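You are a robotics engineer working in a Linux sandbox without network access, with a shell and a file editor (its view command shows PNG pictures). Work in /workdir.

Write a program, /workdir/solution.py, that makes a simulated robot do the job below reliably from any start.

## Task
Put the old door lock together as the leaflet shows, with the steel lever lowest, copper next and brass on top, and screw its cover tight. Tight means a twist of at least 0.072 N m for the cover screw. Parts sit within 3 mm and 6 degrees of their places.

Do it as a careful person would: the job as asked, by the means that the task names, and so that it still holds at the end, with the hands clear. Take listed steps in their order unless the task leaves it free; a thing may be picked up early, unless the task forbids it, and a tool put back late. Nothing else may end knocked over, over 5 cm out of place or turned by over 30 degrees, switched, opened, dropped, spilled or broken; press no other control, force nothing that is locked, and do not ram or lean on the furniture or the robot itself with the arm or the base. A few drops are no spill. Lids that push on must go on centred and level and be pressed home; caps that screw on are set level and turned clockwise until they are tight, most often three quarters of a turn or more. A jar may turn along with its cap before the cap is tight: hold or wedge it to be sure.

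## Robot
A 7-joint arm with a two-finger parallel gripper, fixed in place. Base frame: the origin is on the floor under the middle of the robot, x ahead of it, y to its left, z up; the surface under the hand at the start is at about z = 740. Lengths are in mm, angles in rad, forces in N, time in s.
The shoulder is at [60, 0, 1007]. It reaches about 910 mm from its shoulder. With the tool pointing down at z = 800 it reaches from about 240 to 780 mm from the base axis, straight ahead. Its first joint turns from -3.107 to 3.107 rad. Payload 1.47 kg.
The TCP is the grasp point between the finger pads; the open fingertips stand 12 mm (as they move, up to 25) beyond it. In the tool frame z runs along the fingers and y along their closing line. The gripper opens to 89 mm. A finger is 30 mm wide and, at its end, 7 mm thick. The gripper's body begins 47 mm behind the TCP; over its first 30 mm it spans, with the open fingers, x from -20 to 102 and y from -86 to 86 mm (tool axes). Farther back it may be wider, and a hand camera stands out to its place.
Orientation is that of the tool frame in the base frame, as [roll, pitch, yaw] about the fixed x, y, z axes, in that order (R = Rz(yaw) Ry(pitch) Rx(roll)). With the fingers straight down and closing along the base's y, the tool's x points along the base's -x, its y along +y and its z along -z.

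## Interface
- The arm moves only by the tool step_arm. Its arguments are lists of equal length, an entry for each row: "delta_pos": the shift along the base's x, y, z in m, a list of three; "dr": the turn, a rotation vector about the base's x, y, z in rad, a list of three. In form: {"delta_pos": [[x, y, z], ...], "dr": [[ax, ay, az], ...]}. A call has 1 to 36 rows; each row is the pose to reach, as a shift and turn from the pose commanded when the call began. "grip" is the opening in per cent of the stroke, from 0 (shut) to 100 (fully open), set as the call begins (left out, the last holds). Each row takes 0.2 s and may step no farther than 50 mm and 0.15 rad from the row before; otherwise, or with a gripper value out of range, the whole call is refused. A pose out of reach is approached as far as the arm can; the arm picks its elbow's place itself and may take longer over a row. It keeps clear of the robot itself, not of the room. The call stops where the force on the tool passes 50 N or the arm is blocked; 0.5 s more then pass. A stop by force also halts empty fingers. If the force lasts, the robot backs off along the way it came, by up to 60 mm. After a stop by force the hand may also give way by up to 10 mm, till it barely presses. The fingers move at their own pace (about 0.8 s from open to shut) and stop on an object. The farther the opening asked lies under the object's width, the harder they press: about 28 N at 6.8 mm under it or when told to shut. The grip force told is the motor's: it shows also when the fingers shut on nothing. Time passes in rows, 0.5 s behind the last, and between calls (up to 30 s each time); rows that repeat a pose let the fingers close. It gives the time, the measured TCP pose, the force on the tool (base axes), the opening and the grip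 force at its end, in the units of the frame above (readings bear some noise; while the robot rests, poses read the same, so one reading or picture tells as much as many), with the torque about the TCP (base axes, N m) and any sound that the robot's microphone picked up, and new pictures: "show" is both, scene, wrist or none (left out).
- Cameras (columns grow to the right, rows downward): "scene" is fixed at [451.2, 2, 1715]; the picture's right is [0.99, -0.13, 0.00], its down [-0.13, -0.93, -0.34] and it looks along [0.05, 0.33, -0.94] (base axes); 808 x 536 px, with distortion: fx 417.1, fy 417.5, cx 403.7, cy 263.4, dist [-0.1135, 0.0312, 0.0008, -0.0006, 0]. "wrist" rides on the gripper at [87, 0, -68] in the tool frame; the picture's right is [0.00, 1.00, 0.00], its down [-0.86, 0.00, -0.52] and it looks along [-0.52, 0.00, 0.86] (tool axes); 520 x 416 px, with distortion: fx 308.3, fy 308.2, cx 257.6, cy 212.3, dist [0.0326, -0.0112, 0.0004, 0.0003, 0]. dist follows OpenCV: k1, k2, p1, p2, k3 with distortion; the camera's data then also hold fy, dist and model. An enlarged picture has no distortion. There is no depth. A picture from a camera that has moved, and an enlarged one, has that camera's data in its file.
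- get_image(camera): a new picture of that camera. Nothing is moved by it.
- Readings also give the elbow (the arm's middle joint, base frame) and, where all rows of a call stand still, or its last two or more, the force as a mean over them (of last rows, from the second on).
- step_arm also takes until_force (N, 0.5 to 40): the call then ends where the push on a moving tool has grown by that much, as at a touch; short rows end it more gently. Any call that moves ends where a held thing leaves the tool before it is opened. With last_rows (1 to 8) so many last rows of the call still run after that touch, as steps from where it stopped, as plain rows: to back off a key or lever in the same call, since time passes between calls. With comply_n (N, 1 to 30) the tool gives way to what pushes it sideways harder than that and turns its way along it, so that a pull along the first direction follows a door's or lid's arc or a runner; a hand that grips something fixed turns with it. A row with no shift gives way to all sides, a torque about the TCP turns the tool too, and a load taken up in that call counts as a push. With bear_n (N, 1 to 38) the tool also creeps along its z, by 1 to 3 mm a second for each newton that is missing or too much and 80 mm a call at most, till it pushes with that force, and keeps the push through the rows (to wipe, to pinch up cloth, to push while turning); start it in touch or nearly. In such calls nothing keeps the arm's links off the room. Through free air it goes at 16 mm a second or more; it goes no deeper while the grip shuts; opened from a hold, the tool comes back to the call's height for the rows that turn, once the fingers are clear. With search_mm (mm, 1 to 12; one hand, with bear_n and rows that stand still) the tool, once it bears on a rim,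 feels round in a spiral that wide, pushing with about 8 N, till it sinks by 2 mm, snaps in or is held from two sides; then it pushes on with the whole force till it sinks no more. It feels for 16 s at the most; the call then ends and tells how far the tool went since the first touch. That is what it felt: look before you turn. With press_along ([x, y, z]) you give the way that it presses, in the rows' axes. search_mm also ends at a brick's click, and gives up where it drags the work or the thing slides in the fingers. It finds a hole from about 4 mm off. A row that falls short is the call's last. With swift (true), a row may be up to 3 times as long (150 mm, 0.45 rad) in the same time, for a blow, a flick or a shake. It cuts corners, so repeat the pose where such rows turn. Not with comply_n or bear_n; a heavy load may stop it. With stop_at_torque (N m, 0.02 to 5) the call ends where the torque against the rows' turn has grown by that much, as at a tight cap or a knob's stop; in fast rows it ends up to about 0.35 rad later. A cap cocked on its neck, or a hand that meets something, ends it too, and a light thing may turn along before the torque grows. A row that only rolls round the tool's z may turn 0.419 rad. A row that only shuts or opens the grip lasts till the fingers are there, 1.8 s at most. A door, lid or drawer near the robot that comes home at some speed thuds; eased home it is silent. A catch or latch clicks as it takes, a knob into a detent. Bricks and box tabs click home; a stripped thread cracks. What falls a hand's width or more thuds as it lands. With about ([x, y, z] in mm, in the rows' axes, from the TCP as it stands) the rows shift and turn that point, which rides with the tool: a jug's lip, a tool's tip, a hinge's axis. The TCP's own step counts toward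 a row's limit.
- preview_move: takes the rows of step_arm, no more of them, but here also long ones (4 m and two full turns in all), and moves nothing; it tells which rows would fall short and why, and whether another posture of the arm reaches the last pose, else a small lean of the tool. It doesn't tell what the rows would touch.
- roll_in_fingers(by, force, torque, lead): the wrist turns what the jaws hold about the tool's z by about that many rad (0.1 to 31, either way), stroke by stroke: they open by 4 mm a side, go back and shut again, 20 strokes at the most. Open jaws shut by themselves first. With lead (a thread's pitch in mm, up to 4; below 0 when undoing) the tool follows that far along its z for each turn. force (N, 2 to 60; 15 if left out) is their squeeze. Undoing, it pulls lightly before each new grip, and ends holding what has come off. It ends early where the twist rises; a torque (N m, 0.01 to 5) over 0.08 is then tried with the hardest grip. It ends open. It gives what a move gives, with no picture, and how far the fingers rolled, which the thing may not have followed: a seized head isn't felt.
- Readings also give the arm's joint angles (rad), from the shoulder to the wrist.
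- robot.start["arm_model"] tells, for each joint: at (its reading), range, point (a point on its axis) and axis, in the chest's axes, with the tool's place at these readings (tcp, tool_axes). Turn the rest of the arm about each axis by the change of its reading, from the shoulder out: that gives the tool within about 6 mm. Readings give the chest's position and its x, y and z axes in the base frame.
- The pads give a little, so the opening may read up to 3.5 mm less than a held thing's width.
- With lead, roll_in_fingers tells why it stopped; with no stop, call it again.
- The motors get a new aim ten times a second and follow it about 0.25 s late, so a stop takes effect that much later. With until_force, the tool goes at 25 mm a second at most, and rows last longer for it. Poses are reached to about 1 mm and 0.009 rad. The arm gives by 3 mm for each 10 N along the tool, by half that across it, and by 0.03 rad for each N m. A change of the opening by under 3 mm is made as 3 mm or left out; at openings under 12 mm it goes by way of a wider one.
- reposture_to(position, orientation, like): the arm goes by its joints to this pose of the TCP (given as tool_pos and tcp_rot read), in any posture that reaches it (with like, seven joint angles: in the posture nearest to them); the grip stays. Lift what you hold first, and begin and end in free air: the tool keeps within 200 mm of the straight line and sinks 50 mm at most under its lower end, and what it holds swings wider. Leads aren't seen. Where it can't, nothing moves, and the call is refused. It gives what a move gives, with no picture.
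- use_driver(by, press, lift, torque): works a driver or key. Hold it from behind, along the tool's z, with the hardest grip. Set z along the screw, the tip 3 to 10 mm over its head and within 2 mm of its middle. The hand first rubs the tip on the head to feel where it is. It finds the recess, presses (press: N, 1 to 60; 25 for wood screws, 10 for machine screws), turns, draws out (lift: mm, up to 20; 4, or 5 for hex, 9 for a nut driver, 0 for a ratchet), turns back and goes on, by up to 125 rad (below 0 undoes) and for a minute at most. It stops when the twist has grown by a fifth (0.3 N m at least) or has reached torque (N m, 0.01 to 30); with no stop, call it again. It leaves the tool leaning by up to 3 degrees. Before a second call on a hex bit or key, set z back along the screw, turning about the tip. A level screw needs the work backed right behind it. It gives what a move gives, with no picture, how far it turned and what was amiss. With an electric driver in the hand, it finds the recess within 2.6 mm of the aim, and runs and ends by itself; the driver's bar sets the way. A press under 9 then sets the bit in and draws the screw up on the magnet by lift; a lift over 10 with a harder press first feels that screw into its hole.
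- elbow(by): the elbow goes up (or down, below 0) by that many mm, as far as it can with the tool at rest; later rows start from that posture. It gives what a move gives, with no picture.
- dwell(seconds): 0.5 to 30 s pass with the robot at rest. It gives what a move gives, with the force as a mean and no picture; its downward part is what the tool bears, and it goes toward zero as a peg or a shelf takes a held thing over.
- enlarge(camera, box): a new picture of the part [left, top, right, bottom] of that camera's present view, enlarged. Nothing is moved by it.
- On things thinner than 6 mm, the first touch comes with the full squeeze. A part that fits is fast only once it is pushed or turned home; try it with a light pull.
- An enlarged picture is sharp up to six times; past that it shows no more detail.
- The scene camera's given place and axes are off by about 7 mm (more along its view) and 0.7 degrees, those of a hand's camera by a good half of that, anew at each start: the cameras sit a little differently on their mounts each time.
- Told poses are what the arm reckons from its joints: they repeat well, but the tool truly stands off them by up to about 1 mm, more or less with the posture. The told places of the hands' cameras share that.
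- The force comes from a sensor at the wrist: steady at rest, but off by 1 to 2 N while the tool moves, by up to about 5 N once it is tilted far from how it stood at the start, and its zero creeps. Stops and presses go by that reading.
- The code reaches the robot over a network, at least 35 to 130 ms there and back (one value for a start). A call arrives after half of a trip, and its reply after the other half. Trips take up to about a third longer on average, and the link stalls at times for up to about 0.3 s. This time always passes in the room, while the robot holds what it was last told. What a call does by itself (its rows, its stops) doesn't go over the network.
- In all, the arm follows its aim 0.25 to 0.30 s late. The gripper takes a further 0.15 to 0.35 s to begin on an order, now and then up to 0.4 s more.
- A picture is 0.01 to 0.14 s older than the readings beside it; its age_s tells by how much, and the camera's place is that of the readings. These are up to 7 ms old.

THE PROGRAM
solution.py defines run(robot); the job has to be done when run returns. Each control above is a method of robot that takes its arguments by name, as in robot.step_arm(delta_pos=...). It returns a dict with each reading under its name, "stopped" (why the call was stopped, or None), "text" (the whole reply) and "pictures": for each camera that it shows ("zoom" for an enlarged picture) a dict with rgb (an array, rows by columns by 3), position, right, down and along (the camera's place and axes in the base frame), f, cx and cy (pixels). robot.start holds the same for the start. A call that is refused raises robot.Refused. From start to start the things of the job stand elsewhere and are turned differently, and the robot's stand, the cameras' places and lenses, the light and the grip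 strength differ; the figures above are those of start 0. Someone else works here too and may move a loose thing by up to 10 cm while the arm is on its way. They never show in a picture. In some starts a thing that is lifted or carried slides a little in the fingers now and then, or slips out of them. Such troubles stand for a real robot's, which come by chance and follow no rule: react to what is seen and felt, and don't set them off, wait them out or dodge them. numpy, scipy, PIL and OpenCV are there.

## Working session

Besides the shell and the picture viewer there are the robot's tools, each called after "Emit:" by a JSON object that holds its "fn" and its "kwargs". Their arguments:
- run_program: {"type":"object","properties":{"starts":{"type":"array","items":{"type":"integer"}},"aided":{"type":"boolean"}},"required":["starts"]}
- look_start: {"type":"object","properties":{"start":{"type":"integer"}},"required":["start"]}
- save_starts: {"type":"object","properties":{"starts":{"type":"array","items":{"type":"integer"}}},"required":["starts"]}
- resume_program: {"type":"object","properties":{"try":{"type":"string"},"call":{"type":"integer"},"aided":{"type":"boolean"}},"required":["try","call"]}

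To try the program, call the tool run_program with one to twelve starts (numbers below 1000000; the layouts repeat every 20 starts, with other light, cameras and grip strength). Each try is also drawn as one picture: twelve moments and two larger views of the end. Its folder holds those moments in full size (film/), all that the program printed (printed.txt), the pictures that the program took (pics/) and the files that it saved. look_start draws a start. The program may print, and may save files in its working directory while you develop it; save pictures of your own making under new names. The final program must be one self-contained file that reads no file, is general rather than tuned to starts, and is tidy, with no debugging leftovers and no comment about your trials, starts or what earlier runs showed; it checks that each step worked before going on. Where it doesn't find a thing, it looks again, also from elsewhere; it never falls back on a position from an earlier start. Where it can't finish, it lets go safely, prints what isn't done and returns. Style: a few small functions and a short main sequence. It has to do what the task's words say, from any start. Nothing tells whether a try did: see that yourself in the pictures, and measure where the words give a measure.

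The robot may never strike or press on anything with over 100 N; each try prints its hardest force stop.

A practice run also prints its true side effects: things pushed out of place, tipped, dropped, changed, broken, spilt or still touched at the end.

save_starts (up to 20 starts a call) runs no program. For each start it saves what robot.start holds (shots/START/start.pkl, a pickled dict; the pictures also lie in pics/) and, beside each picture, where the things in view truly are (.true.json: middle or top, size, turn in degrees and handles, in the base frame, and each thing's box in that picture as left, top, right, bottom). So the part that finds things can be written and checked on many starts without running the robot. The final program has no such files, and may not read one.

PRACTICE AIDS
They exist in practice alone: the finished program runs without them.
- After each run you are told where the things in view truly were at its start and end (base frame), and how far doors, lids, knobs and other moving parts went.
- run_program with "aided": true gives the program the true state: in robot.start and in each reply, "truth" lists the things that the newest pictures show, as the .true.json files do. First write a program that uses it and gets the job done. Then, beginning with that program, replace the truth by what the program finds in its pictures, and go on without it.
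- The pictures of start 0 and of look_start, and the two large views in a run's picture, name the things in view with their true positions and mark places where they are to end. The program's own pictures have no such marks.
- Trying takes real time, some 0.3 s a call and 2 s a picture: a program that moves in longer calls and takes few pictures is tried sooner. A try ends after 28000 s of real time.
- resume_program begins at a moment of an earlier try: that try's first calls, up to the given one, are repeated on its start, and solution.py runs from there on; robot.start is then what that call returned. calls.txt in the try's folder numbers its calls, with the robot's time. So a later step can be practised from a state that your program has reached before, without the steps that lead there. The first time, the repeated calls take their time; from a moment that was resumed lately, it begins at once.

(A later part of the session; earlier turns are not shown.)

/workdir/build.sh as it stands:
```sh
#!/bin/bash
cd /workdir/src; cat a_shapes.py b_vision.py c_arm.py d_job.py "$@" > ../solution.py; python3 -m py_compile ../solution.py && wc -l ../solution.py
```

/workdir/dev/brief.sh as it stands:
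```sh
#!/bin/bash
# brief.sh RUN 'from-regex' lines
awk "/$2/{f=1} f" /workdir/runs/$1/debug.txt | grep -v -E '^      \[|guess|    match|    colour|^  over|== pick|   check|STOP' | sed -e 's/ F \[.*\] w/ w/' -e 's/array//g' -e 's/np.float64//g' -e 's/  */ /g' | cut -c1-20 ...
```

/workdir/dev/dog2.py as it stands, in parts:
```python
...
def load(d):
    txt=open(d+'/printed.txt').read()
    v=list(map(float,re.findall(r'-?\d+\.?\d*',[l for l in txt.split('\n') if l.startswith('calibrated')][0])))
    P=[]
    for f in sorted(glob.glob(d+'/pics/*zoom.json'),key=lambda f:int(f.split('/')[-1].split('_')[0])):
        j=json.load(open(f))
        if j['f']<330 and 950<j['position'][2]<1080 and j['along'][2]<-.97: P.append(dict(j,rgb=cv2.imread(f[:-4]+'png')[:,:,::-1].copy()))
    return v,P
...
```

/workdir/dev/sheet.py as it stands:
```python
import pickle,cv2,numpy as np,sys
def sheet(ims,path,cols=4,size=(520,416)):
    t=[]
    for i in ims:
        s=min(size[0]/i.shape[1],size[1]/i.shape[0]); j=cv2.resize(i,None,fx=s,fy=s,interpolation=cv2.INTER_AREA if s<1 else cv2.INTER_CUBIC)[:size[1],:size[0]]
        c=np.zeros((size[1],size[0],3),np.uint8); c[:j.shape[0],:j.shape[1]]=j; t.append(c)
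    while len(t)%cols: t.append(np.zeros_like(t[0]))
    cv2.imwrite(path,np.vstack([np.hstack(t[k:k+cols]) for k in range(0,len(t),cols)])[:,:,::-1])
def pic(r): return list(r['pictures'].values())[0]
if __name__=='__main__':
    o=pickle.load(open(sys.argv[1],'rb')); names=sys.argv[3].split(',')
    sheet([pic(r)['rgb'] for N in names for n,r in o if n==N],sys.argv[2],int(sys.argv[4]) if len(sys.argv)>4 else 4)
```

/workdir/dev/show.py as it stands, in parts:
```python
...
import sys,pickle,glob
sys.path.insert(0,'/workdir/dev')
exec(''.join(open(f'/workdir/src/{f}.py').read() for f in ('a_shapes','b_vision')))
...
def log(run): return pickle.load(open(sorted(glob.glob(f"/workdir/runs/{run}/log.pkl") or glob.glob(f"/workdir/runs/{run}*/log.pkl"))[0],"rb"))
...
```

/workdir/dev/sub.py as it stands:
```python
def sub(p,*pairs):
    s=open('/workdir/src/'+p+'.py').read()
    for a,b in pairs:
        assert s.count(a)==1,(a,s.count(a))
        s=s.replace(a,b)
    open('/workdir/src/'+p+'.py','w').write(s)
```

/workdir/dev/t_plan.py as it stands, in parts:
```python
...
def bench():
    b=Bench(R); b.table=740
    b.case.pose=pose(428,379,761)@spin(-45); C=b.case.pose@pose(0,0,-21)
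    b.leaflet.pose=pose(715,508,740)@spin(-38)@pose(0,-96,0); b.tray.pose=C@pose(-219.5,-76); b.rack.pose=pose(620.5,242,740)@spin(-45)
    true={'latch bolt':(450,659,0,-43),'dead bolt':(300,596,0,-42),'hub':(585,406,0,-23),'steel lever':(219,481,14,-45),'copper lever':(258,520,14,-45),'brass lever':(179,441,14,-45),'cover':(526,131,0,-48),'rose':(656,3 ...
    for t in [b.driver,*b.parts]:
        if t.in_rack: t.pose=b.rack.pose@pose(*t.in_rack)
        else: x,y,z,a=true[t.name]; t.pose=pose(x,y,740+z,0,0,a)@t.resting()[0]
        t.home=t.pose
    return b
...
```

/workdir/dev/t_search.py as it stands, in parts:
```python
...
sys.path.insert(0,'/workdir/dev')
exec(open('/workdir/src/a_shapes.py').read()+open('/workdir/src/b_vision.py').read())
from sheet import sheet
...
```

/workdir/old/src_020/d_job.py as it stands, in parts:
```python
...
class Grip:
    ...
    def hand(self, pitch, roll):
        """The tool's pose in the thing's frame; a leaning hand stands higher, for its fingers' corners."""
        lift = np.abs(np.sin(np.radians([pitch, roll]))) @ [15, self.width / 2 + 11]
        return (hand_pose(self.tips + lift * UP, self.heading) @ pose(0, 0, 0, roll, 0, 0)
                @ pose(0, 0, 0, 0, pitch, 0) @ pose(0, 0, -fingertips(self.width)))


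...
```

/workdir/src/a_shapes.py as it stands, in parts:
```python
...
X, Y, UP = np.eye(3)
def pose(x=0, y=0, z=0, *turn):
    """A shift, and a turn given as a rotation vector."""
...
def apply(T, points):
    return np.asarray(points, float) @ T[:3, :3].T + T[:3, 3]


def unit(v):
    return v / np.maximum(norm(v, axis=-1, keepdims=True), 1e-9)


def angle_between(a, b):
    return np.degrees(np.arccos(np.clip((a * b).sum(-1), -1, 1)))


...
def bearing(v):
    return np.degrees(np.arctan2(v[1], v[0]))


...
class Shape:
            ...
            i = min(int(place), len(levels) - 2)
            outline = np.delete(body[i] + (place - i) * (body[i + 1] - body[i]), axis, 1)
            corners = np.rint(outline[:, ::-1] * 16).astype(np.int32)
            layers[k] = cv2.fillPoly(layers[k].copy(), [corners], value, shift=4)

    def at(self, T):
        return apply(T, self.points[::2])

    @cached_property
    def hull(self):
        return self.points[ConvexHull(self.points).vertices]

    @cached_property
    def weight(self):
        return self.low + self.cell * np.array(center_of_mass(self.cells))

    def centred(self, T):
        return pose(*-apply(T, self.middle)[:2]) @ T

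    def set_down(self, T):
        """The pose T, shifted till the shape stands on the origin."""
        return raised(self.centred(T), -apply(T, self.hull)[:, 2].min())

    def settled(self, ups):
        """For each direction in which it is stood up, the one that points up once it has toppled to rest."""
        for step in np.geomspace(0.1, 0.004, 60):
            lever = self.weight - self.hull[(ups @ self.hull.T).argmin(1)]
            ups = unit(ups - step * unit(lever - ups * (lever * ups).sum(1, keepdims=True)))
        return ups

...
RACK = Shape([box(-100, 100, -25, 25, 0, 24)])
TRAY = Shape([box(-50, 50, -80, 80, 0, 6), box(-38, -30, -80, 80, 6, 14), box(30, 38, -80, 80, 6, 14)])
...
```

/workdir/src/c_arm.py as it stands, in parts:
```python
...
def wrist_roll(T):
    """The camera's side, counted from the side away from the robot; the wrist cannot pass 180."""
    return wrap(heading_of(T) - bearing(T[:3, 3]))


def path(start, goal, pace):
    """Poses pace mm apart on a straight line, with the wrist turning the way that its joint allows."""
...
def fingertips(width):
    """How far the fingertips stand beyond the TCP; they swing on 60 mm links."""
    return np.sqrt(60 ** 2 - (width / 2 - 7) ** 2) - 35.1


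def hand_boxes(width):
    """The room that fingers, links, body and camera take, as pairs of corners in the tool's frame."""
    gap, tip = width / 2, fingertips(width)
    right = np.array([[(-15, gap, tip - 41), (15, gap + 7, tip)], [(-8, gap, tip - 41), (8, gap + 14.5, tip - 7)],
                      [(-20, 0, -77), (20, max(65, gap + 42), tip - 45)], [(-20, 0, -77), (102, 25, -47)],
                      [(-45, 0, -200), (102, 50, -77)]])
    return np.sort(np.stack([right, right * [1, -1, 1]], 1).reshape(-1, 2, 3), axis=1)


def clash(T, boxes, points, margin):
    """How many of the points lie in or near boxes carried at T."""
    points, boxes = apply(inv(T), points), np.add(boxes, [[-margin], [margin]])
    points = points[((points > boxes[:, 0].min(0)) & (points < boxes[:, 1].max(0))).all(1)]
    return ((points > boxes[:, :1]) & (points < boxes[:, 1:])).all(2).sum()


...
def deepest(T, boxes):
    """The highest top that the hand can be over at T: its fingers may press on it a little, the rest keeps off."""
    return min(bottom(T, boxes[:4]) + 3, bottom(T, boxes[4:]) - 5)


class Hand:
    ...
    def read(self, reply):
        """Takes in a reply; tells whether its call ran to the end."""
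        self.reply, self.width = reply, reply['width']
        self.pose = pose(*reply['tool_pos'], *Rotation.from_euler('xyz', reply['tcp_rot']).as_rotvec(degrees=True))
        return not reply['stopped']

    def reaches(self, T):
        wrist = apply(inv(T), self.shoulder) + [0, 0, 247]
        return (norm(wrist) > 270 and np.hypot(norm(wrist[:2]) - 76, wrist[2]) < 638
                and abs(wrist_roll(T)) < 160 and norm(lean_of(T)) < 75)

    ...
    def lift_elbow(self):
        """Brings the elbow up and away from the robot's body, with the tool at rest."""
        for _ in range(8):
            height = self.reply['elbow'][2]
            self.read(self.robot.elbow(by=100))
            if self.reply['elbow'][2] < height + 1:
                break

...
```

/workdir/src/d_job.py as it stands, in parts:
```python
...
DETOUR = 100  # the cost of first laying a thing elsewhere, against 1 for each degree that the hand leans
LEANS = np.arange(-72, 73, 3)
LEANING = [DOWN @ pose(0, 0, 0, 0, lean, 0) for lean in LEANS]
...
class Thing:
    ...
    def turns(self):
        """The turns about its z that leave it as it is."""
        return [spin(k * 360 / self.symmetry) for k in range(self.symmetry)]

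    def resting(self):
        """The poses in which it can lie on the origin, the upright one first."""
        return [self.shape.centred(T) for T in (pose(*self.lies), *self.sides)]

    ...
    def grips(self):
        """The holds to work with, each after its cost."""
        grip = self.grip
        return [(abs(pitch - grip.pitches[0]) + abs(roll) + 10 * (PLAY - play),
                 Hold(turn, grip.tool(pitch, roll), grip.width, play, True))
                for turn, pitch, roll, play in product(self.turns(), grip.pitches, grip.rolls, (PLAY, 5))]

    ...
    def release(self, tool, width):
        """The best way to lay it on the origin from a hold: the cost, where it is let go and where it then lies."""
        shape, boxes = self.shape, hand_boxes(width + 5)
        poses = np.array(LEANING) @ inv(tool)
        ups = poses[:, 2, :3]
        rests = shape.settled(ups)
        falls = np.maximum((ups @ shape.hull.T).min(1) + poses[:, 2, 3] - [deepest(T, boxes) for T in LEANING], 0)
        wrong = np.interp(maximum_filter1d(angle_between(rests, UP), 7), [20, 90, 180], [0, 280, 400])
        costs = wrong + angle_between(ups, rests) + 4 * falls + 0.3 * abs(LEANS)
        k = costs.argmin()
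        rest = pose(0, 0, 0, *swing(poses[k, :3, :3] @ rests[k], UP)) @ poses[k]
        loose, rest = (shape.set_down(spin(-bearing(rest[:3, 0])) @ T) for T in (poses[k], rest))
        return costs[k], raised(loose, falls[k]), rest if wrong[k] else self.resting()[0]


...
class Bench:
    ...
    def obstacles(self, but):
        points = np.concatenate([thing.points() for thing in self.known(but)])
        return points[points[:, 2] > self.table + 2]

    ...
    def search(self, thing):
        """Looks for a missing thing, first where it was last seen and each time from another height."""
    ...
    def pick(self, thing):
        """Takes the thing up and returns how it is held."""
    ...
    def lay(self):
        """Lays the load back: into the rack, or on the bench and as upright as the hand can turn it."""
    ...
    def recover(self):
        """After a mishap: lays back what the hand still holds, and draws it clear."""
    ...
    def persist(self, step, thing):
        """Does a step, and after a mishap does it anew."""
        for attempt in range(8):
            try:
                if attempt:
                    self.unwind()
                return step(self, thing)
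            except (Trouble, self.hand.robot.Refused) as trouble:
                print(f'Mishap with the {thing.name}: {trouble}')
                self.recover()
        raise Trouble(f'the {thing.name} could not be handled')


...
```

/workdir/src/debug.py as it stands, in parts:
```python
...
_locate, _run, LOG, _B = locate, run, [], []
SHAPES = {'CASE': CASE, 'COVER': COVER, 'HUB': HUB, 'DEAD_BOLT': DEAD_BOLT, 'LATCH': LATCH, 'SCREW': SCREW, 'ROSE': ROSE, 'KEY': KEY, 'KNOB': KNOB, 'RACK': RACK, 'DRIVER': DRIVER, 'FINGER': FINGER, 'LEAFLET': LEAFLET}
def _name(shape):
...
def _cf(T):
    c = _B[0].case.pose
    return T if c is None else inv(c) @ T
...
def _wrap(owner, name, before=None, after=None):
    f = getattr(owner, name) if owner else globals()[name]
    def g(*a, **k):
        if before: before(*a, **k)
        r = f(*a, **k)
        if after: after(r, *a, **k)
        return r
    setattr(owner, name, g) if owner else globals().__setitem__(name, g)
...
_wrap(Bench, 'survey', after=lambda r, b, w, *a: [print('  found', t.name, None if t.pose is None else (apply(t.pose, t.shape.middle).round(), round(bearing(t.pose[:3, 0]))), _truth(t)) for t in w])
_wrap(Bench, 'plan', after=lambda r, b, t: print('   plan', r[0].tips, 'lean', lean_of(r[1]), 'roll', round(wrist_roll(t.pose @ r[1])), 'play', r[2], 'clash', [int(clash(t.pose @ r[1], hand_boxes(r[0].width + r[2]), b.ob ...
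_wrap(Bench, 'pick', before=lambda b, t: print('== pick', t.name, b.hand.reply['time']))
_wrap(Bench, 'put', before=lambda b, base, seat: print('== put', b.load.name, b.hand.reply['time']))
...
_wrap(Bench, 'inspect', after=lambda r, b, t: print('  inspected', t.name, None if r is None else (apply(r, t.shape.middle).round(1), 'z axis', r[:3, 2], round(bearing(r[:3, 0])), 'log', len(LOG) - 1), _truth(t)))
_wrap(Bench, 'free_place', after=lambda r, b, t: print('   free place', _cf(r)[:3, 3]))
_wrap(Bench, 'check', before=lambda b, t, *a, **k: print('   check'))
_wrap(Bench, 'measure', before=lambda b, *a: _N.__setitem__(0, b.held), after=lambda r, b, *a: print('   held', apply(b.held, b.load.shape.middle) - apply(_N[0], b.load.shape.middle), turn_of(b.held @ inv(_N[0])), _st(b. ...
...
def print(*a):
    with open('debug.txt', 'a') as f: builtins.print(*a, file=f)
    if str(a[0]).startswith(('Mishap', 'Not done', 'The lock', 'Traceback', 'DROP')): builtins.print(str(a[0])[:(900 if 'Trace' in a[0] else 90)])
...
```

```bash
cd /workdir; cat > /tmp/e2.py <<'E'
import sys; sys.path.insert(0,'/workdir/dev')
from sub import sub
s=open('/workdir/src/a_shapes.py').read()
a=s.index("    @cached_property\n    def weight"); b=s.index("    def centred")
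s=s[:a]+'''    @cached_property
    def faces(self):
        """The normals of its hull, each divided by its face's distance from the centre of mass."""
        planes = ConvexHull(self.hull - self.low - self.cell * np.array(center_of_mass(self.cells))).equations
        return planes[:, :3] / -planes[:, 3:]

'''+s[b:]
a=s.index("        for step in np.geomspace(0.1, 0.004, 60)"); b=s.index("        return ups")
s=s[:a]+'''        for _ in range(8):
            ups = -unit(self.faces[(ups @ self.faces.T).argmin(1)])
'''+s[b:]
open('/workdir/src/a_shapes.py','w').write(s)
sub('d_job',("np.arange(-72, 73, 3)","np.arange(-66, 67, 3)"),
("maximum_filter1d(angle_between(rests, UP), 7)","maximum_filter1d(angle_between(rests, UP), 9)"),
("wrong + angle_between(ups, rests) + 4 * falls","wrong + 1.4 * angle_between(ups, rests) + 5 * falls"),
("[0, 280, 400]","[0, 330, 440]"))
sub('c_arm',("[(-45, 0, -200), (102, 50, -77)]])","[(-45, 0, -200), (102, 50, -77)], [(-60, 0, -310), (60, 60, -200)]])"),
("fingers, links, body and camera take","fingers, links, body, camera and wrist take"))
E
python3 /tmp/e2.py; python3 - <<'E'
import sys
sys.path.insert(0,'/workdir/dev')
from show import *
for r in '020_start0','020_start8':
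    L=log(r)
    print([ (n,P[:3,3].round(),round(bearing(P[:3,0]))) for n,P in L[140]['others'] if n in('LEAFLET','CASE','RACK','LATCH')])
E
```

```text
[('CASE', array([427., 378., 761.]), -45), ('LEAFLET', array([657., 431., 740.]), -38), ('RACK', array([622., 241., 740.]), 135), ('LATCH', array([450., 659., 741.]), -44)]
[('CASE', array([429., 380., 763.]), -45), ('LEAFLET', array([634., 495., 742.]), -54), ('RACK', array([585., 279., 743.]), -45), ('LATCH', array([363., 684., 744.]), -13)]
```

```bash
cd /workdir; sed -i 's/pose(715,508,740)@spin(-38)@pose(0,-96,0)/pose(657,431,740)@spin(-38)/' dev/t_plan.py; grep -A3 "== pick latch" runs/020_start0/debug.txt | head -4; python3 - <<'E'
import sys
sys.path.insert(0,'/workdir/dev')
from t_plan import *
b=bench(); t=b.parts[2]
for c,h in t.grips():
    T=t.pose@h.tool; pts=b.obstacles(t)
    print(c,b.hand.reaches(T),[[int(clash(T,[bx],pts,m)) for bx in hand_boxes(h.width+h.play)] for m in (0.5,6)],deepest(T,hand_boxes(15)))
    w=apply(inv(T), b.hand.shoulder) + [0, 0, 247]; print(np.hypot(norm(w[:2]) - 76, w[2]), b.hand.shoulder)
E
```

```text
== pick latch bolt 1237.1
   plan (-20, 0, 1) lean [18. -0.  0.] roll 79 play 9 clash [0, 0, 0]
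      [1039] LATCH fit 0.76 at [-182.  214.  -13.] moved [0.36 0.33 0.24] [ 0.   -0.09 -0.03] 0.1s
      [1040] LATCH fit 0.77 at [-182.  214.  -13.] moved [-0.18 -0.17 -0.05] [-0.   -0.03 -0.01] 0.1s
0 False [[0, 0, 0, 0, 0, 0, 0, 0, 0, 0, 0, 0], [0, 0, 0, 0, 0, 0, 0, 0, 0, 0, 0, 0]] 744.8686015578867
687.5593746379114 [  59.9    0.  1006.8]
40 False [[0, 0, 0, 0, 0, 0, 0, 0, 0, 0, 0, 0], [0, 0, 0, 0, 0, 0, 0, 0, 0, 0, 0, 0]] 744.8686015578867
687.5593746379114 [  59.9    0.  1006.8]
```

```bash
cd /workdir; python3 dev/t_plan.py 1
```

```text
screwdriver at home: WORK w32 play 9 tip [148.   0.  -1.] pitch 52 roll 101 0.0s
hub at home: WORK w22 play 9 tip [0. 2. 5.] pitch 0 roll -148 0.0s
dead bolt at home: WORK w20 play 9 tip [ 3.  0. -1.] pitch 0 roll 75 0.0s
latch bolt at home: pinch w5.5 play 9 tip [39.  1. 15.] pitch 54 roll -6 0.2s
steel lever at home: WORK w25.6 play 9 tip [-25.  -1.  -2.] pitch 0 roll 70 0.0s
copper lever at home: WORK w26.7 play 9 tip [-25.  -1.  -2.] pitch 0 roll 72 0.0s
brass lever at home: WORK w28 play 9 tip [-25.  -2.  -2.] pitch 0 roll 68 0.0s
cover at home: WORK w7 play 9 tip [ 0. -4.  5.] pitch 0 roll 118 0.0s
screw at home: WORK w8.6 play 9 tip [ 0.  0. 13.] pitch 0 roll 77 0.0s
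rose at home: WORK w46 play 9 tip [ 0.  6. -1.] pitch 0 roll -13 0.0s
knob at home: WORK w50.4 play 9 tip [ 0.  0. 50.] pitch 0 roll 29 0.0s
key at home: WORK w4 play 9 tip [ 0.  0. 48.] pitch 0 roll 113 0.0s
screwdriver side 0
     pinch w32 play 9 tip [150.   0. -10.] pitch -0 roll 86 | cost 2 tilt 3 fall 0 lean 0 rest 3 at [ -21.21 -132.94] 1 0.2s 0.3s
     WORK w32 play 9 tip [148.   0.  -1.] pitch 52 roll 101
hub side 0
     WORK w22 play 9 tip [0. 2. 5.] pitch 0 roll 158
hub side 1
     pinch w38.5 play 9 tip [ 3.  1. 17.] pitch -9 roll 110 | cost 387 tilt 105 fall 3 lean 66 rest 90 at [ 120. -100.] 22 0.7s 13.3s
     pinch w38.5 play 9 tip [ 9.  5. 10.] pitch 0 roll 40 | cost 59 tilt 24 fall 1 lean 66 rest 0 at [ 120. -100.] 102 0.2s 1.0s
     WORK w22 play 9 tip [0. 2. 5.] pitch 0 roll -60
hub side 2
     pinch w38.5 play 9 tip [5. 0. 5.] pitch -18 roll -113 | cost 54 tilt 27 fall 1 lean 45 rest 0 at [120. 120.] 22 0.4s 0.3s
     WORK w22 play 9 tip [0. 2. 5.] pitch 0 roll 35
hub side 3
     pinch w38.5 play 9 tip [ 7. -3. 13.] pitch 9 roll 18 | cost 66 tilt 33 fall 0 lean 66 rest 0 at [-100.  140.] 42 0.2s 9.2s
     WORK w22 play 9 tip [0. 2. 5.] pitch 0 roll -143
hub side 4
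     pinch w38.5 play 9 tip [ 7.  3. 13.] pitch 9 roll 58 | cost 66 tilt 33 fall -0 lean 66 rest 0 at [-140.  140.] 22 0.2s 11.2s
     WORK w22 play 9 tip [0. 2. 5.] pitch 0 roll 14
dead bolt side 0
     pinch w20 play 9 tip [-10.   0.  -2.] pitch 0 roll -157 | cost 0 tilt 0 fall -0 lean 0 rest 0 at [-243.95   62.93] 3 0.2s 0.1s
     WORK w20 play 9 tip [ 3.  0. -1.] pitch 0 roll 75
dead bolt side 1
     pinch w20 play 9 tip [ 1.  0. -6.] pitch 45 roll 54 | cost 137 tilt 72 fall 3 lean -63 rest 0 at [-243.95   62.93] 23 0.1s 0.1s
     WORK w20 play 9 tip [ 3.  0. -1.] pitch 0 roll 95
dead bolt side 2
     pinch w13.5 play 9 tip [-55.   4.   7.] pitch 54 roll -74 | cost 341 tilt 90 fall 0 lean -36 rest 90 at [-243.95   62.93] 3 0.1s 0.2s
     pinch w20 play 9 tip [47.  0. -1.] pitch -9 roll 21 | cost 41 tilt 15 fall 0 lean 66 rest 0 at [-280.   60.] 3 0.1s 0.3s
     WORK w20 play 9 tip [ 3.  0. -1.] pitch 0 roll 72
dead bolt side 3
     pinch w13.5 play 9 tip [-46.   8.   7.] pitch 0 roll -88 | cost 332 tilt 90 fall 0 lean 0 rest 90 at [-240.   80.] 123 0.0s 2.4s
     pinch w33.9 play 9 tip [-48. -10.   4.] pitch 63 roll -74 | cost 8 tilt 0 fall 0 lean -27 rest 0 at [-240.   80.] 143 0.0s 0.2s
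     WORK w20 play 9 tip [ 3.  0. -1.] pitch 0 roll -145
latch bolt side 0
     pinch w6 play 9 tip [9. 0. 3.] pitch 9 roll -3 | cost 3 tilt 0 fall 0 lean 9 rest 0 at [-180.  160.] 2 0.2s 0.2s
     WORK w6 play 9 tip [11.  0.  2.] pitch 0 roll 82
latch bolt side 1
     pinch w6 play 9 tip [ 5.  0. -7.] pitch 63 roll -83 | cost 108 tilt 66 fall 0 lean -51 rest 0 at [-200.  120.] 2 0.1s 0.6s
     WORK w6 play 9 tip [11.  0.  2.] pitch 0 roll 79
latch bolt side 2
     pinch w5.5 play 9 tip [39.  9. 11.] pitch 18 roll -67 | cost 79 tilt 42 fall 0 lean 66 rest 0 at [-240.  140.] -98 0.1s 1.1s
     WORK w6 play 9 tip [11.  0.  2.] pitch 0 roll -24
latch bolt side 3
     pinch w5.5 play 9 tip [39. -9.  1.] pitch -18 roll -80 | cost 48 tilt 24 fall -0 lean 48 rest 0 at [-180.  160.] 2 0.1s 0.2s
     WORK w6 play 9 tip [11.  0.  2.] pitch 0 roll 82
brass lever side 0
     pinch w24 play 9 tip [-53.   0.   1.] pitch 9 roll 15 | cost 3 tilt 0 fall -0 lean 9 rest 0 at [-220.  120.] 0 0.1s 8.6s
     WORK w28 play 9 tip [-25.  -2.  -2.] pitch 0 roll 75
brass lever side 1
     pinch w80 play 9 tip [-30.  -0.   4.] pitch 0 roll 159 | cost 440 tilt 180 fall 0 lean 0 rest 180 at [-220.  120.] 0 0.2s 12.1s
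     pinch w23 play 9 tip [-12.   0.  -8.] pitch 54 roll 78 | cost 114 tilt 69 fall 0 lean -57 rest 0 at [-220.  120.] 0 0.1s 0.4s
     WORK w28 play 9 tip [-25.  -2.  -2.] pitch 0 roll 75
cover side 0
     WORK w7 play 9 tip [ 0. -4.  5.] pitch 0 roll 134
rose side 0
     WORK w46 play 9 tip [ 0.  6. -1.] pitch 0 roll 110
rose side 1
     pinch w46 play 9 tip [ 7.  0. -4.] pitch 63 roll -82 | cost 275 tilt 63 fall 34 lean -54 rest 0 at [180. 160.] 8 0.5s 0.9s
     WORK w46 play 9 tip [ 0.  6. -1.] pitch 0 roll -125
```

```bash
cd /workdir; cat > /tmp/e3.py <<'E'
import sys; sys.path.insert(0,'/workdir/dev')
from sub import sub
sub('d_job',("""        wrong = np.interp(maximum_filter1d(angle_between(rests, UP), 9), [20, 90, 180], [0, 330, 440])
""","""        sides = np.array([(side @ turn)[2, :3] for side in self.resting() for turn in self.turns()])
        wrong = np.interp(angle_between(rests, UP), [20, 90, 180], [0, 330, 440])
        wrong = maximum_filter1d(wrong + 1000 * ((rests @ sides.T).max(1) < 0.9), 9)
"""))
s=open('/workdir/src/debug.py').read()
import re
s=s.replace("'RACK': RACK,","'RACK': RACK, 'TRAY': TRAY,")
a=s.index("_wrap(Bench, 'plan'"); b=s.index("_wrap(Bench, 'pick'")
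s=s[:a]+'''def _pitch(T): return round(np.degrees(np.arctan2(T[2, 0], -T[2, 2])))
def _plan_said(h, b, t):
    T = t.pose @ h.turn @ h.tool
    print('   plan', 'WORK' if h.works else 'pinch', h.width, 'tip', apply(h.tool, (0, 0, fingertips(h.width))).round(), 'pitch', _pitch(T), 'slant', round(np.degrees(np.arcsin(T[2, 1]))), 'roll', round(wrist_roll(T)), 'play', h.play, 'clash', [int(clash(T, hand_boxes(h.width + h.play), b.obstacles(t), m)) for m in (0.5, 2, 6)], 'up', t.pose[2, :3])
_wrap(Bench, 'plan', after=_plan_said)
_wrap(Bench, 'unwind', before=lambda b: print('   unwind', b.hand.reply['joint angles']), after=lambda r, b: print('       ->', b.hand.reply['joint angles']))
'''+s[b:]
a=s.index("_wrap(Bench, 'free_place'"); b=s.index("_wrap(Bench, 'check'")
s=s[:a]+'''_wrap(Bench, 'free_place', after=lambda r, b, loose, rest: print('== lay', b.load.name, 'at', _cf(r)[:2, 3].round(), round(bearing(_cf(r)[:3, 0])), 'tilt', round(angle_between(loose[2, :3], UP)), 'fall', round(apply(loose, b.load.shape.hull)[:, 2].min()), 'lean', _pitch(loose @ inv(b.held)), 'roll', round(wrist_roll(r @ loose @ inv(b.held))), 'rest', rest[2, :3]))
'''+s[b:]
open('/workdir/src/debug.py','w').write(s)
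E
python3 /tmp/e3.py; cat > src/flip.py <<'E'


# parts are laid on a wrong side on purpose, to try the turning over
_rng, _TARGET = np.random.default_rng(), [None]
_angle, _grips = angle_between, Thing.grips
def angle_between(a, b):
    return _angle(a, _TARGET[0] if b is UP and a.ndim == 2 and _TARGET[0] is not None else b)
_choose = Bench.plan
def _plan(self, thing):
    if _TARGET[0] is None: return _choose(self, thing)
    Thing.grips = lambda t: []
    try: return _choose(self, thing)
    finally: Thing.grips = _grips
Bench.plan = _plan
def _spoil(bench, part):
    if part.pose is None: bench.search(part)
    _TARGET[0] = part.sides[_rng.integers(len(part.sides))][2, :3]
    print(f'DROP {part.name} onto side {_TARGET[0]}')
    try:
        bench.pick(part); bench.lay()
    finally:
        _TARGET[0] = None
_persist = Bench.persist
def _go_on(self, step, thing):
    if thing.in_rack or thing is self.driver: return
    if thing.sides and thing.name != 'copper lever':
        try: _spoil(self, thing)
        except Trouble as t:
            print('Mishap in spoiling', t); self.recover()
        print('== spoilt')
    try:
        _persist(self, step, thing)
    except Trouble as t:
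        print('Not done:', t)
        if thing.name == 'cover': raise
Bench.persist = _go_on
E
sed -i 's/for attempt in range(8):/for attempt in range(ATTEMPTS):/; s/^BENCH = /ATTEMPTS = 8\nBENCH = /' src/d_job.py; echo "ATTEMPTS = 3" >> src/flip.py; python3 dev/t_plan.py 1 | tail -48 | cut -c1-150; ./build.sh debug.py flip.py
```

```text
     pinch w38.5 play 9 tip [5. 0. 5.] pitch -18 roll -113 | cost 54 tilt 27 fall 1 lean 45 rest 0 at [120. 120.] 22 0.4s 0.3s
     WORK w22 play 9 tip [0. 2. 5.] pitch 0 roll 35
hub side 3
     pinch w38.5 play 9 tip [ 7. -3. 13.] pitch 9 roll 18 | cost 66 tilt 33 fall 0 lean 66 rest 0 at [-100.  140.] 42 0.3s 8.4s
     WORK w22 play 9 tip [0. 2. 5.] pitch 0 roll -143
hub side 4
     pinch w38.5 play 9 tip [ 7.  3. 13.] pitch 9 roll 58 | cost 66 tilt 33 fall -0 lean 66 rest 0 at [-140.  140.] 22 0.3s 10.9s
     WORK w22 play 9 tip [0. 2. 5.] pitch 0 roll 14
dead bolt side 0
     pinch w20 play 9 tip [-10.   0.  -2.] pitch 0 roll -157 | cost 0 tilt 0 fall -0 lean 0 rest 0 at [-243.95   62.93] 3 0.2s 0.1s
     WORK w20 play 9 tip [ 3.  0. -1.] pitch 0 roll 75
dead bolt side 1
     pinch w20 play 9 tip [ 1.  0. -6.] pitch 45 roll 54 | cost 137 tilt 72 fall 3 lean -63 rest 0 at [-243.95   62.93] 23 0.2s 0.1s
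     WORK w20 play 9 tip [ 3.  0. -1.] pitch 0 roll 95
dead bolt side 2
     pinch w13.5 play 9 tip [-55.   4.   7.] pitch 54 roll -74 | cost 349 tilt 90 fall 0 lean 54 rest 90 at [-243.95   62.93] 3 0.1s 0.2s
     pinch w33.9 play 9 tip [-48.  10.   4.] pitch 63 roll -21 | cost 8 tilt 0 fall 0 lean -27 rest 0 at [-240.  100.] 83 0.0s 0.8s
     WORK w20 play 9 tip [ 3.  0. -1.] pitch 0 roll 156
dead bolt side 3
     pinch w13.5 play 9 tip [-46.   8.   7.] pitch 0 roll -88 | cost 332 tilt 90 fall 0 lean 0 rest 90 at [-240.   80.] 123 0.1s 2.3s
     pinch w33.9 play 9 tip [-48. -10.   4.] pitch 63 roll -74 | cost 8 tilt 0 fall 0 lean -27 rest 0 at [-240.   80.] 143 0.1s 0.2s
     WORK w20 play 9 tip [ 3.  0. -1.] pitch 0 roll -145
latch bolt side 0
     pinch w6 play 9 tip [9. 0. 3.] pitch 9 roll -3 | cost 3 tilt 0 fall 0 lean 9 rest 0 at [-180.  160.] 2 0.2s 0.2s
     WORK w6 play 9 tip [11.  0.  2.] pitch 0 roll 82
latch bolt side 1
     pinch w6 play 9 tip [ 5.  0. -7.] pitch 63 roll -83 | cost 108 tilt 66 fall 0 lean -51 rest 0 at [-200.  120.] 2 0.1s 0.8s
     WORK w6 play 9 tip [11.  0.  2.] pitch 0 roll 79
latch bolt side 2
     pinch w5.5 play 9 tip [39.  9. 11.] pitch 18 roll -67 | cost 79 tilt 42 fall 0 lean 66 rest 0 at [-240.  140.] -98 0.1s 1.5s
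     WORK w6 play 9 tip [11.  0.  2.] pitch 0 roll -24
latch bolt side 3
     pinch w5.5 play 9 tip [39. -9.  1.] pitch -18 roll -80 | cost 48 tilt 24 fall -0 lean 48 rest 0 at [-180.  160.] 2 0.1s 0.2s
     WORK w6 play 9 tip [11.  0.  2.] pitch 0 roll 82
brass lever side 0
     pinch w24 play 9 tip [-53.   0.   1.] pitch 9 roll 15 | cost 3 tilt 0 fall -0 lean 9 rest 0 at [-220.  120.] 0 0.1s 9.3s
     WORK w28 play 9 tip [-25.  -2.  -2.] pitch 0 roll 75
brass lever side 1
     pinch w80 play 9 tip [-30.  -0.   4.] pitch 0 roll 159 | cost 440 tilt 180 fall 0 lean 0 rest 180 at [-220.  120.] 0 0.2s 10.4s
     pinch w23 play 9 tip [-12.   0.  -8.] pitch 54 roll 78 | cost 114 tilt 69 fall 0 lean -57 rest 0 at [-220.  120.] 0 0.1s 0.4s
     WORK w28 play 9 tip [-25.  -2.  -2.] pitch 0 roll 75
cover side 0
     WORK w7 play 9 tip [ 0. -4.  5.] pitch 0 roll 134
rose side 0
     WORK w46 play 9 tip [ 0.  6. -1.] pitch 0 roll 110
rose side 1
     pinch w46 play 9 tip [ 7.  0. -4.] pitch 63 roll -82 | cost 275 tilt 63 fall 34 lean -54 rest 0 at [180. 160.] 8 0.6s 0.8s
     WORK w46 play 9 tip [ 0.  6. -1.] pitch 0 roll -125
1379 ../solution.py
```

Emit:
{"fn": "run_program", "kwargs": {"starts": [0,4], "aided": true}}

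```text
start 0: the program ran to its end; ended at 1058 s after 475 calls; force stops 0; side effects: none; picture: runs/022_start0/film.png
truly, at the start (base frame, mm): latch bolt middle [450.0, 659.0, 747.0], turned -43.0 degrees; dead bolt middle [300.0, 596.0, 748.0], turned -42.0 degrees; spindle hub middle [585.0, 406.0, 750.0], turned -23.0 degrees; steel lever middle [219.0, 481.0, 755.0], turned -45.0 degrees; copper lever middle [258.0, 520.0, 755.0], turned -45.0 degrees; brass lever middle [179.0, 441.0, 755.0], turned -45.0 degrees; lock cover middle [526.0, 131.0, 748.0], turned -48.0 degrees; knob rose middle [656.0, 323.0, 744.0], turned -17.0 degrees; door knob middle [668.0, 194.0, 781.0], turned -45.0 degrees; door key middle [612.0, 251.0, 777.0], turned -45.0 degrees; cover screw middle [566.0, 297.0, 766.0], turned -45.0 degrees; cross screwdriver middle [319.0, 300.0, 755.0], turned 136.0 degrees
truly, at the end (base frame, mm): latch bolt middle [416.0, 432.0, 768.0], turned -45.0 degrees; dead bolt middle [402.0, 381.0, 769.0], turned -45.0 degrees; spindle hub middle [471.0, 377.0, 771.0], turned -45.0 degrees; lock cover middle [429.0, 378.0, 785.0], turned -45.0 degrees; knob rose middle [472.0, 377.0, 785.0], turned 0.0 degrees; door knob middle [668.0, 194.0, 781.0], turned -45.0 degrees; door key middle [612.0, 251.0, 777.0], turned -45.0 degrees; cover screw middle [566.0, 297.0, 766.0], turned -45.0 degrees; cross screwdriver middle [319.0, 300.0, 755.0], turned 136.0 degrees; leaflet middle [715.0, 508.0, 873.0], turned -38.0 degrees
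DROP hub onto side [-0.89  0.45  0.  ]
Mishap in spoiling
DROP dead bolt onto side [ 0.  0. -1.]
Mishap in spoiling
DROP latch bolt onto side [0. 1. 0.]
DROP steel lever onto side [ 0.  0. -1.]
DROP brass lever onto side [ 0.  0. -1.]
DROP rose onto side [ 0.  0. -1.]
The lock is put together; its screw held 0.00 N m.

start 4: the program ran to its end; ended at 2107 s after 761 calls; force stops 0; side effects: none; picture: runs/022_start4/film.png
truly, at the start (base frame, mm): latch bolt middle [693.0, 211.0, 747.0], turned -93.0 degrees; dead bolt middle [636.0, 192.0, 748.0], turned -82.0 degrees; spindle hub middle [698.0, -226.0, 750.0], turned -57.0 degrees; steel lever middle [495.0, 185.0, 755.0], turned -90.0 degrees; copper lever middle [557.0, 185.0, 755.0], turned -89.0 degrees; brass lever middle [438.0, 185.0, 755.0], turned -90.0 degrees; lock cover middle [471.0, -289.0, 748.0], turned -78.0 degrees; knob rose middle [789.0, -243.0, 744.0], turned -80.0 degrees; door knob middle [610.0, -335.0, 781.0], turned -90.0 degrees; door key middle [610.0, -255.0, 777.0], turned -90.0 degrees; cover screw middle [610.0, -190.0, 766.0], turned -90.0 degrees; cross screwdriver middle [433.0, -53.0, 755.0], turned 91.0 degrees; acorn finial middle [455.0, 425.0, 778.0], turned -90.0 degrees; end post middle [585.0, 425.0, 820.0], turned -90.0 degrees; acorn finial middle [515.0, 425.0, 778.0], turned -90.0 degrees; leaflet middle [836.0, 39.0, 873.0], turned -90.0 degrees
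truly, at the end (base frame, mm): latch bolt middle [665.0, 207.0, 750.0], turned -153.0 degrees; dead bolt middle [554.0, -13.0, 769.0], turned -90.0 degrees; spindle hub middle [600.0, -67.0, 771.0], turned -90.0 degrees; lock cover middle [570.0, -35.0, 785.0], turned -90.0 degrees; knob rose middle [600.0, -68.0, 785.0], turned 7.0 degrees; door knob middle [610.0, -335.0, 781.0], turned -90.0 degrees; door key middle [610.0, -255.0, 777.0], turned -90.0 degrees; cover screw middle [610.0, -190.0, 766.0], turned -90.0 degrees; cross screwdriver middle [433.0, -53.0, 755.0], turned 91.0 degrees; leaflet middle [837.0, 39.0, 873.0], turned -90.0 degrees
DROP hub onto side [ 0.  0. -1.]
Mishap in spoiling
DROP dead bolt onto side [0. 1. 0.]
Mishap with the dead bolt: it was no longer where it had been seen
DROP latch bolt onto side [ 0.  0. -1.]
Mishap with the latch bolt: it was not found
Mishap with the latch bolt: it was no longer where it had been seen
Mishap with the latch bolt: it was not found
Not done:
DROP steel lever onto side [ 0.  0. -1.]
Mishap with the steel lever: it was no longer where it had been seen
DROP brass lever onto side [ 0.  0. -1.]
DROP rose onto side [ 0.  0. -1.]
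The lock is put together; its screw held 0.00 N m.
```

```bash
cd /workdir; dev/brief.sh 022_start0 'calibrated' 150 | grep -v "  check" | cut -c1-170
```

```text
calibrated [427.37 378.61 761.42] -45.03 [ 7.51 4.48 -4.91] [ 0.27 0.15 -0.05]
 found tray None []
 found screwdriver (([319., 300., 753.]), -44) [([319.0, 300.0, 755.0], 136.0, 'tilt', 0, [740.0, 771.0])]
 found hub (([584., 406., 750.]), 157) [([585.0, 406.0, 750.0], -23.0, 'tilt', 0, [740.0, 759.0])]
 found dead bolt (([300., 596., 748.]), -42) [([300.0, 596.0, 748.0], -42.0, 'tilt', 0, [740.0, 755.0])]
 found latch bolt (([449., 659., 748.]), -44) [([450.0, 659.0, 747.0], -43.0, 'tilt', 0, [740.0, 755.0])]
 found steel lever (([219., 481., 757.]), -45) [([219.0, 481.0, 755.0], -45.0, 'tilt', 0, [754.0, 757.0])]
 found copper lever (([258., 520., 757.]), -45) [([258.0, 520.0, 755.0], -45.0, 'tilt', 0, [754.0, 757.0])]
 found brass lever (([179., 441., 756.]), -45) [([179.0, 441.0, 755.0], -45.0, 'tilt', 0, [754.0, 757.0])]
 found cover (([525., 132., 749.]), -48) [([526.0, 131.0, 748.0], -48.0, 'tilt', 0, [740.0, 756.0])]
 found screw (([567., 295., 767.]), -45) [([566.0, 297.0, 766.0], -45.0, 'tilt', 0, [756.0, 776.0])]
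 found rose (([655., 323., 746.]), -180) [([656.0, 323.0, 744.0], -17.0, 'tilt', 0, [740.0, 749.0])]
 found knob (([670., 193., 782.]), -45) [([668.0, 194.0, 781.0], -45.0, 'tilt', 0, [744.0, 818.0])]
 found key (([613., 250., 778.]), -45) [([612.0, 251.0, 777.0], -45.0, 'tilt', 0, [744.0, 811.0])]
DROP hub onto side [-0.89 0.45 0. ]
 plan pinch 38.5 tip [-0. 0. -0.] pitch 0 slant 0 roll -85 play 9 clash [0, 0, 0] up [ 0. -0. 1.]
 lowered -1.42 [-0.13 0.63] t 164.5 w 47.5
 shut 22.1
Mishap in spoiling the fingers did not shut on it
== spoilt
 found hub (([585., 405., 749.]), 17) [([585.0, 405.0, 750.0], 17.0, 'tilt', 0, [740.0, 759.0])]
 inspected hub (([584.7, 405.4, 750.1]), 'z axis', ([0., 0., 1.]), 17, 'log', 226) [([585.0, 405.0, 750.0], 17.0, 'tilt', 0, [740.0, 759.0])]
 plan WORK 22 tip [0. 2. 5.] pitch 0 slant 0 roll 72 play 9 clash [0, 0, 0] up [-0. 0. 1.]
 lowered 0.47 [0.82 0.46] t 239.3 w 30.7
 shut 22.1
 held [ 0.55 0.7 -0.02] [ 0.23 -0.17 -0.05] t 243.3 w 22.1
== put hub 243.3
 held [-0.36 -0.46 0.07] [0.12 0.35 0.03] t 247.8 w 22.1
 lowered 1.18 [0.43 0.15] t 256.4 w 22.1
DROP dead bolt onto side [ 0. 0. -1.]
 plan pinch 20 tip [39. 0. 11.] pitch 54 slant -1 roll 79 play 9 clash [0, 0, 0] up [-0. -0.01 1. ]
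 lowered 1.51 [1.34 0.86] t 274.5 w 26.9
 shut 19.9
 held [-14.93 1.11 9.47] [ 0.2 -20.52 -0.38] t 278.3 w 19.9
== lay dead bolt at [-240. 60.] 23 tilt 137 fall 0 lean -63 roll -80 rest [0. 0. 1.]
Mishap in spoiling the arm fell short
== lay dead bolt at [-280. 60.] 3 tilt 8 fall 0 lean 66 roll 76 rest [0. 0. 1.]
== spoilt
 found dead bolt (([275., 569., 748.]), -48) [([275.0, 569.0, 748.0], -48.0, 'tilt', 0, [740.0, 755.0])]
 inspected dead bolt (([274.7, 568.8, 748.3]), 'z axis', ([ 0., -0., 1.]), -48, 'log', 334) [([275.0, 569.0, 748.0], -48.0, 'tilt', 0, [740.0, 755.0])]
 plan WORK 20 tip [ 3. 0. -1.] pitch 0 slant 0 roll 68 play 9 clash [0, 0, 18] up [-0. -0. 1.]
 lowered 0.18 [-0.5 0.85] t 376.4 w 28.3
 shut 19.9
 held [-0.74 0.99 0.07] [0.02 0.02 0.03] t 380.2 w 19.9
== put dead bolt 380.2
 held [ 0.3 -0.07 -0.12] [-0.08 -0.03 -0.07] t 384.8 w 19.9
 lowered 0.35 [0.8 0.33] t 394.1 w 19.9
DROP latch bolt onto side [0. 1. 0.]
 plan pinch 5.5 tip [39. 1. 15.] pitch 54 slant 0 roll -7 play 9 clash [0, 0, 0] up [0. 0.01 1. ]
 lowered -0.62 [-0.71 -0.44] t 413.0 w 14.4
 shut 6.0
 held [ 0.48 -0.86 0.1 ] [0.11 0.25 0.5 ] t 416.8 w 6.0
== lay latch bolt at [-180. 160.] 2 tilt 1 fall 0 lean 54 roll -6 rest [-0. 0. 1.]
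 lowered 0.99 [ 1.2 -0.89] t 424.6 w 6.0
== spoilt
 plan WORK 6 tip [11. 0. 2.] pitch 0 slant 0 roll 81 play 9 clash [0, 0, 0] up [-0. 0. 1.]
 lowered 0.60 [-0.55 -0.26] t 442.6 w 14.9
 shut 6.0
 held [ 0.06 0.55 -0.03] [ 0.16 -0.2 0.2 ] t 446.6 w 6.0
== put latch bolt 446.6
 held [ 0.24 -0.19 -0.13] [ 0.14 0.06 -0.17] t 450.6 w 6.0
 lowered 6.03 [ 0.05 -0.12] t 462.3 w 6.0
DROP steel lever onto side [ 0. 0. -1.]
 plan pinch 23 tip [-12. 0. 11.] pitch 54 slant 0 roll 74 play 9 clash [0, 0, 0] up [-0. -0. 1.]
 lowered -1.00 [-0.29 -0.03] t 477.8 w 31.9
 shut 24.0
 held [ 0.17 0.15 -0.01] [ 0.23 0.1 -0.38] t 481.6 w 24.0
== lay steel lever at [-280. -80.] 0 tilt 111 fall 0 lean -57 roll -113 rest [0. 0. 1.]
 lowered -0.87 [ 0.92 -0.93] t 495.9 w 24.0
== spoilt
 found steel lever (([185., 513., 755.]), -51) [([186.0, 513.0, 753.0], -51.0, 'tilt', 164, [740.0, 766.0])]
 inspected steel lever (([185.7, 512.8, 753.5]), 'z axis', ([ 0.19, -0.2 , -0.96]), -51, 'log', 441) [([186.0, 513.0, 753.0], -51.0, 'tilt', 164, [740.0, 766.0])]
 plan pinch 23 tip [-10. 0. -7.] pitch -36 slant -1 roll -117 play 9 clash [0, 0, 0] up [ 0.28 -0.02 -0.96]
 lowered -1.14 [0.82 0.11] t 553.3 w 31.7
 shut 24.0
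 held [0.12 0.08 0.02] [ 0.02 -0.19 0.03] t 557.4 w 24.0
== lay steel lever at [-280. -80.] 0 tilt 62 fall 0 lean 66 roll 68 rest [0. 0. 1.]
 lowered -1.03 [-1.07 -0.04] t 571.8 w 24.0
 found steel lever (([175., 518., 752.]), -45) [([175.0, 518.0, 751.0], -45.0, 'tilt', 13, [740.0, 761.0])]
 inspected steel lever (([174.6, 517.8, 751.9]), 'z axis', ([-0.16, 0.16, 0.97]), -45, 'log', 513) [([175.0, 518.0, 751.0], -45.0, 'tilt', 13, [740.0, 761.0])]
 plan WORK 25.6 tip [-25. -1. -2.] pitch -13 slant 0 roll 64 play 9 clash [0, 0, 2] up [ 0.23 -0. 0.97]
 lowered -0.07 [-0.34 0.07] t 628.2 w 34.8
 shut 25.7
 held [0.01 0.56 0.08] [-0.05 -0.01 -0.02] t 632.0 w 25.7
== put steel lever 632.0
 held [ 0.05 0.19 -0.09] [-0.03 0. 0.04] t 636.4 w 25.7
 lowered 1.23 [ 0.49 -0.23] t 648.2 w 25.7
 plan WORK 26.7 tip [-25. -1. -2.] pitch 0 slant 0 roll 72 play 9 clash [0, 0, 0] up [-0. -0. 1.]
 lowered -0.13 [-0.11 -0.38] t 662.4 w 35.5
 shut 26.9
 held [-0. 0.07 0.1 ] [-0.01 0.01 -0. ] t 666.4 w 26.9
== put copper lever 666.4
 held [ 0.23 -0.02 0.11] [-0.09 0.01 -0.02] t 670.4 w 26.9
 lowered 0.85 [0.17 0.42] t 681.4 w 26.9
DROP brass lever onto side [ 0. 0. -1.]
 plan pinch 23 tip [-10. 0. 12.] pitch 63 slant 0 roll 72 play 9 clash [0, 0, 0] up [-0. -0.01 1. ]
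 lowered -0.35 [-0.36 0.29] t 695.0 w 31.9
 shut 24.0
 held [ 0.27 0.12 -0.06] [ 0.53 0.16 -0.89] t 699.0 w 24.0
== lay brass lever at [-219. -132.] -20 tilt 117 fall 0 lean -54 roll -129 rest [0. 0. 1.]
 lowered 4.59 [-3.88 0.25] t 712.5 w 24.0
== spoilt
 found brass lever (([188., 426., 755.]), -58) [([189.0, 426.0, 754.0], -58.0, 'tilt', 171, [746.0, 761.0])]
 inspected brass lever (([188.6, 425.9, 754.8]), 'z axis', ([ 0.1 , -0.11, -0.99]), -58, 'log', 613) [([189.0, 426.0, 754.0], -58.0, 'tilt', 171, [746.0, 761.0])]
 plan pinch 23 tip [-11. 0. -6.] pitch -36 slant -2 roll -120 play 9 clash [0, 0, 0] up [ 0.15 -0.03 -0.99]
 lowered -1.24 [1.12 0.56] t 774.3 w 32.4
 shut 24.0
 held [ 0.14 0.55 -0.03] [ 0.54 -0.2 0.86] t 778.4 w 24.0
== lay brass lever at [-219. -132.] -20 tilt 70 fall 0 lean 66 roll 50 rest [0. 0. 1.]
 lowered 5.52 [ 5.09 -0.31] t 791.0 w 24.0
 found brass lever (([151., 412., 746.]), -128) [([152.0, 413.0, 746.0], -128.0, 'tilt', 174, [740.0, 752.0])]
 inspected brass lever (([151.2, 412.3, 746.9]), 'z axis', ([ 0.08, 0.07, -0.99]), -128, 'log', 685) [([152.0, 413.0, 746.0], -128.0, 'tilt', 174, [740.0, 752.0])]
 plan pinch 24 tip [-48. 0. -5.] pitch -36 slant 1 roll -18 play 9 clash [0, 0, 0] up [-0.11 -0.02 -0.99]
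 lowered -0.55 [0.35 0.81] t 847.3 w 33.1
 shut 24.0
 held [7.04 0.44 5.15] [-0.29 12.74 -0.55] t 851.3 w 24.0
== lay brass lever at [-220. -140.] -20 tilt 59 fall 0 lean 66 roll -136 rest [0. 0. 1.]
 lowered 13.14 [12.06 0.02] t 862.8 w 24.0
 found brass lever (([145., 479., 752.]), -71) [([145.0, 479.0, 752.0], -71.0, 'tilt', 15, [740.0, 764.0])]
 inspected brass lever (([145.1, 478.8, 752.8]), 'z axis', ([-0.17, 0.18, 0.97]), -71, 'log', 761) [([145.0, 479.0, 752.0], -71.0, 'tilt', 15, [740.0, 764.0])]
 plan WORK 28 tip [-25. -2. -2.] pitch -13 slant 6 roll 37 play 9 clash [0, 0, 0] up [0.23 0.1 0.97]
 lowered 0.16 [ 0.19 -0.22] t 926.3 w 37.2
 shut 28.1
 held [ 0.03 -0.08 0.09] [-0.07 -0.15 0.1 ] t 930.3 w 28.1
== put brass lever 930.3
 held [ 0.02 0.3 -0.06] [-0.04 0.01 -0.06] t 934.9 w 28.1
 lowered 0.60 [-0.14 -0.25] t 945.3 w 28.1
 plan WORK 7 tip [ 0. -4. 5.] pitch 0 slant 0 roll 118 play 9 clash [0, 0, 0] up [0. 0. 1.]
 lowered -0.13 [0.27 0.56] t 961.0 w 16.1
 shut 7.9
 held [ 0.04 1.16 -0.19] [0.01 0.11 0.11] t 965.0 w 7.9
== put cover 965.0
 held [ 0.09 0.08 -0.11] [ 0.09 -0. 0.05] t 970.8 w 7.9
 lowered 0.22 [-0.14 0.82] t 983.0 w 7.9
DROP rose onto side [ 0. 0. -1.]
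 plan pinch 46 tip [-0. 0. -1.] pitch 0 slant 0 roll 4 play 9 clash [0, 0, 0] up [ 0. -0. 1.]
 lowered -0.21 [ 1. -0.24] t 1002.6 w 55.2
 shut 44.9
 held [-0.16 -0.68 -0.34] [-0.05 0.06 0.03] t 1006.9 w 44.9
== lay rose at [200. 122.] -105 tilt 0 fall 0 lean 0 roll 4 rest [ 0. -0. 1.]
 lowered 0.59 [ 0.09 -0.06] t 1014.2 w 44.9
== spoilt
 plan WORK 46 tip [ 0. 6. -1.] pitch 0 slant 0 roll 4 play 9 clash [0, 0, 0] up [ 0. -0. 1.]
 lowered -0.46 [-0.96 -0.64] t 1028.6 w 54.7
 shut 44.4
 held [-0.48 -1.05 -0.24] [0.04 0.11 0.24] t 1033.4 w 44.4
== put rose 1033.4
 held [0.19 0.11 0.11] [-0. 0.27 -0.03] t 1037.5 w 44.4
 lowered 0.41 [ 0.52 -0.27] t 1049.4 w 44.4
The lock is put together; its screw held 0.00 N m.
```

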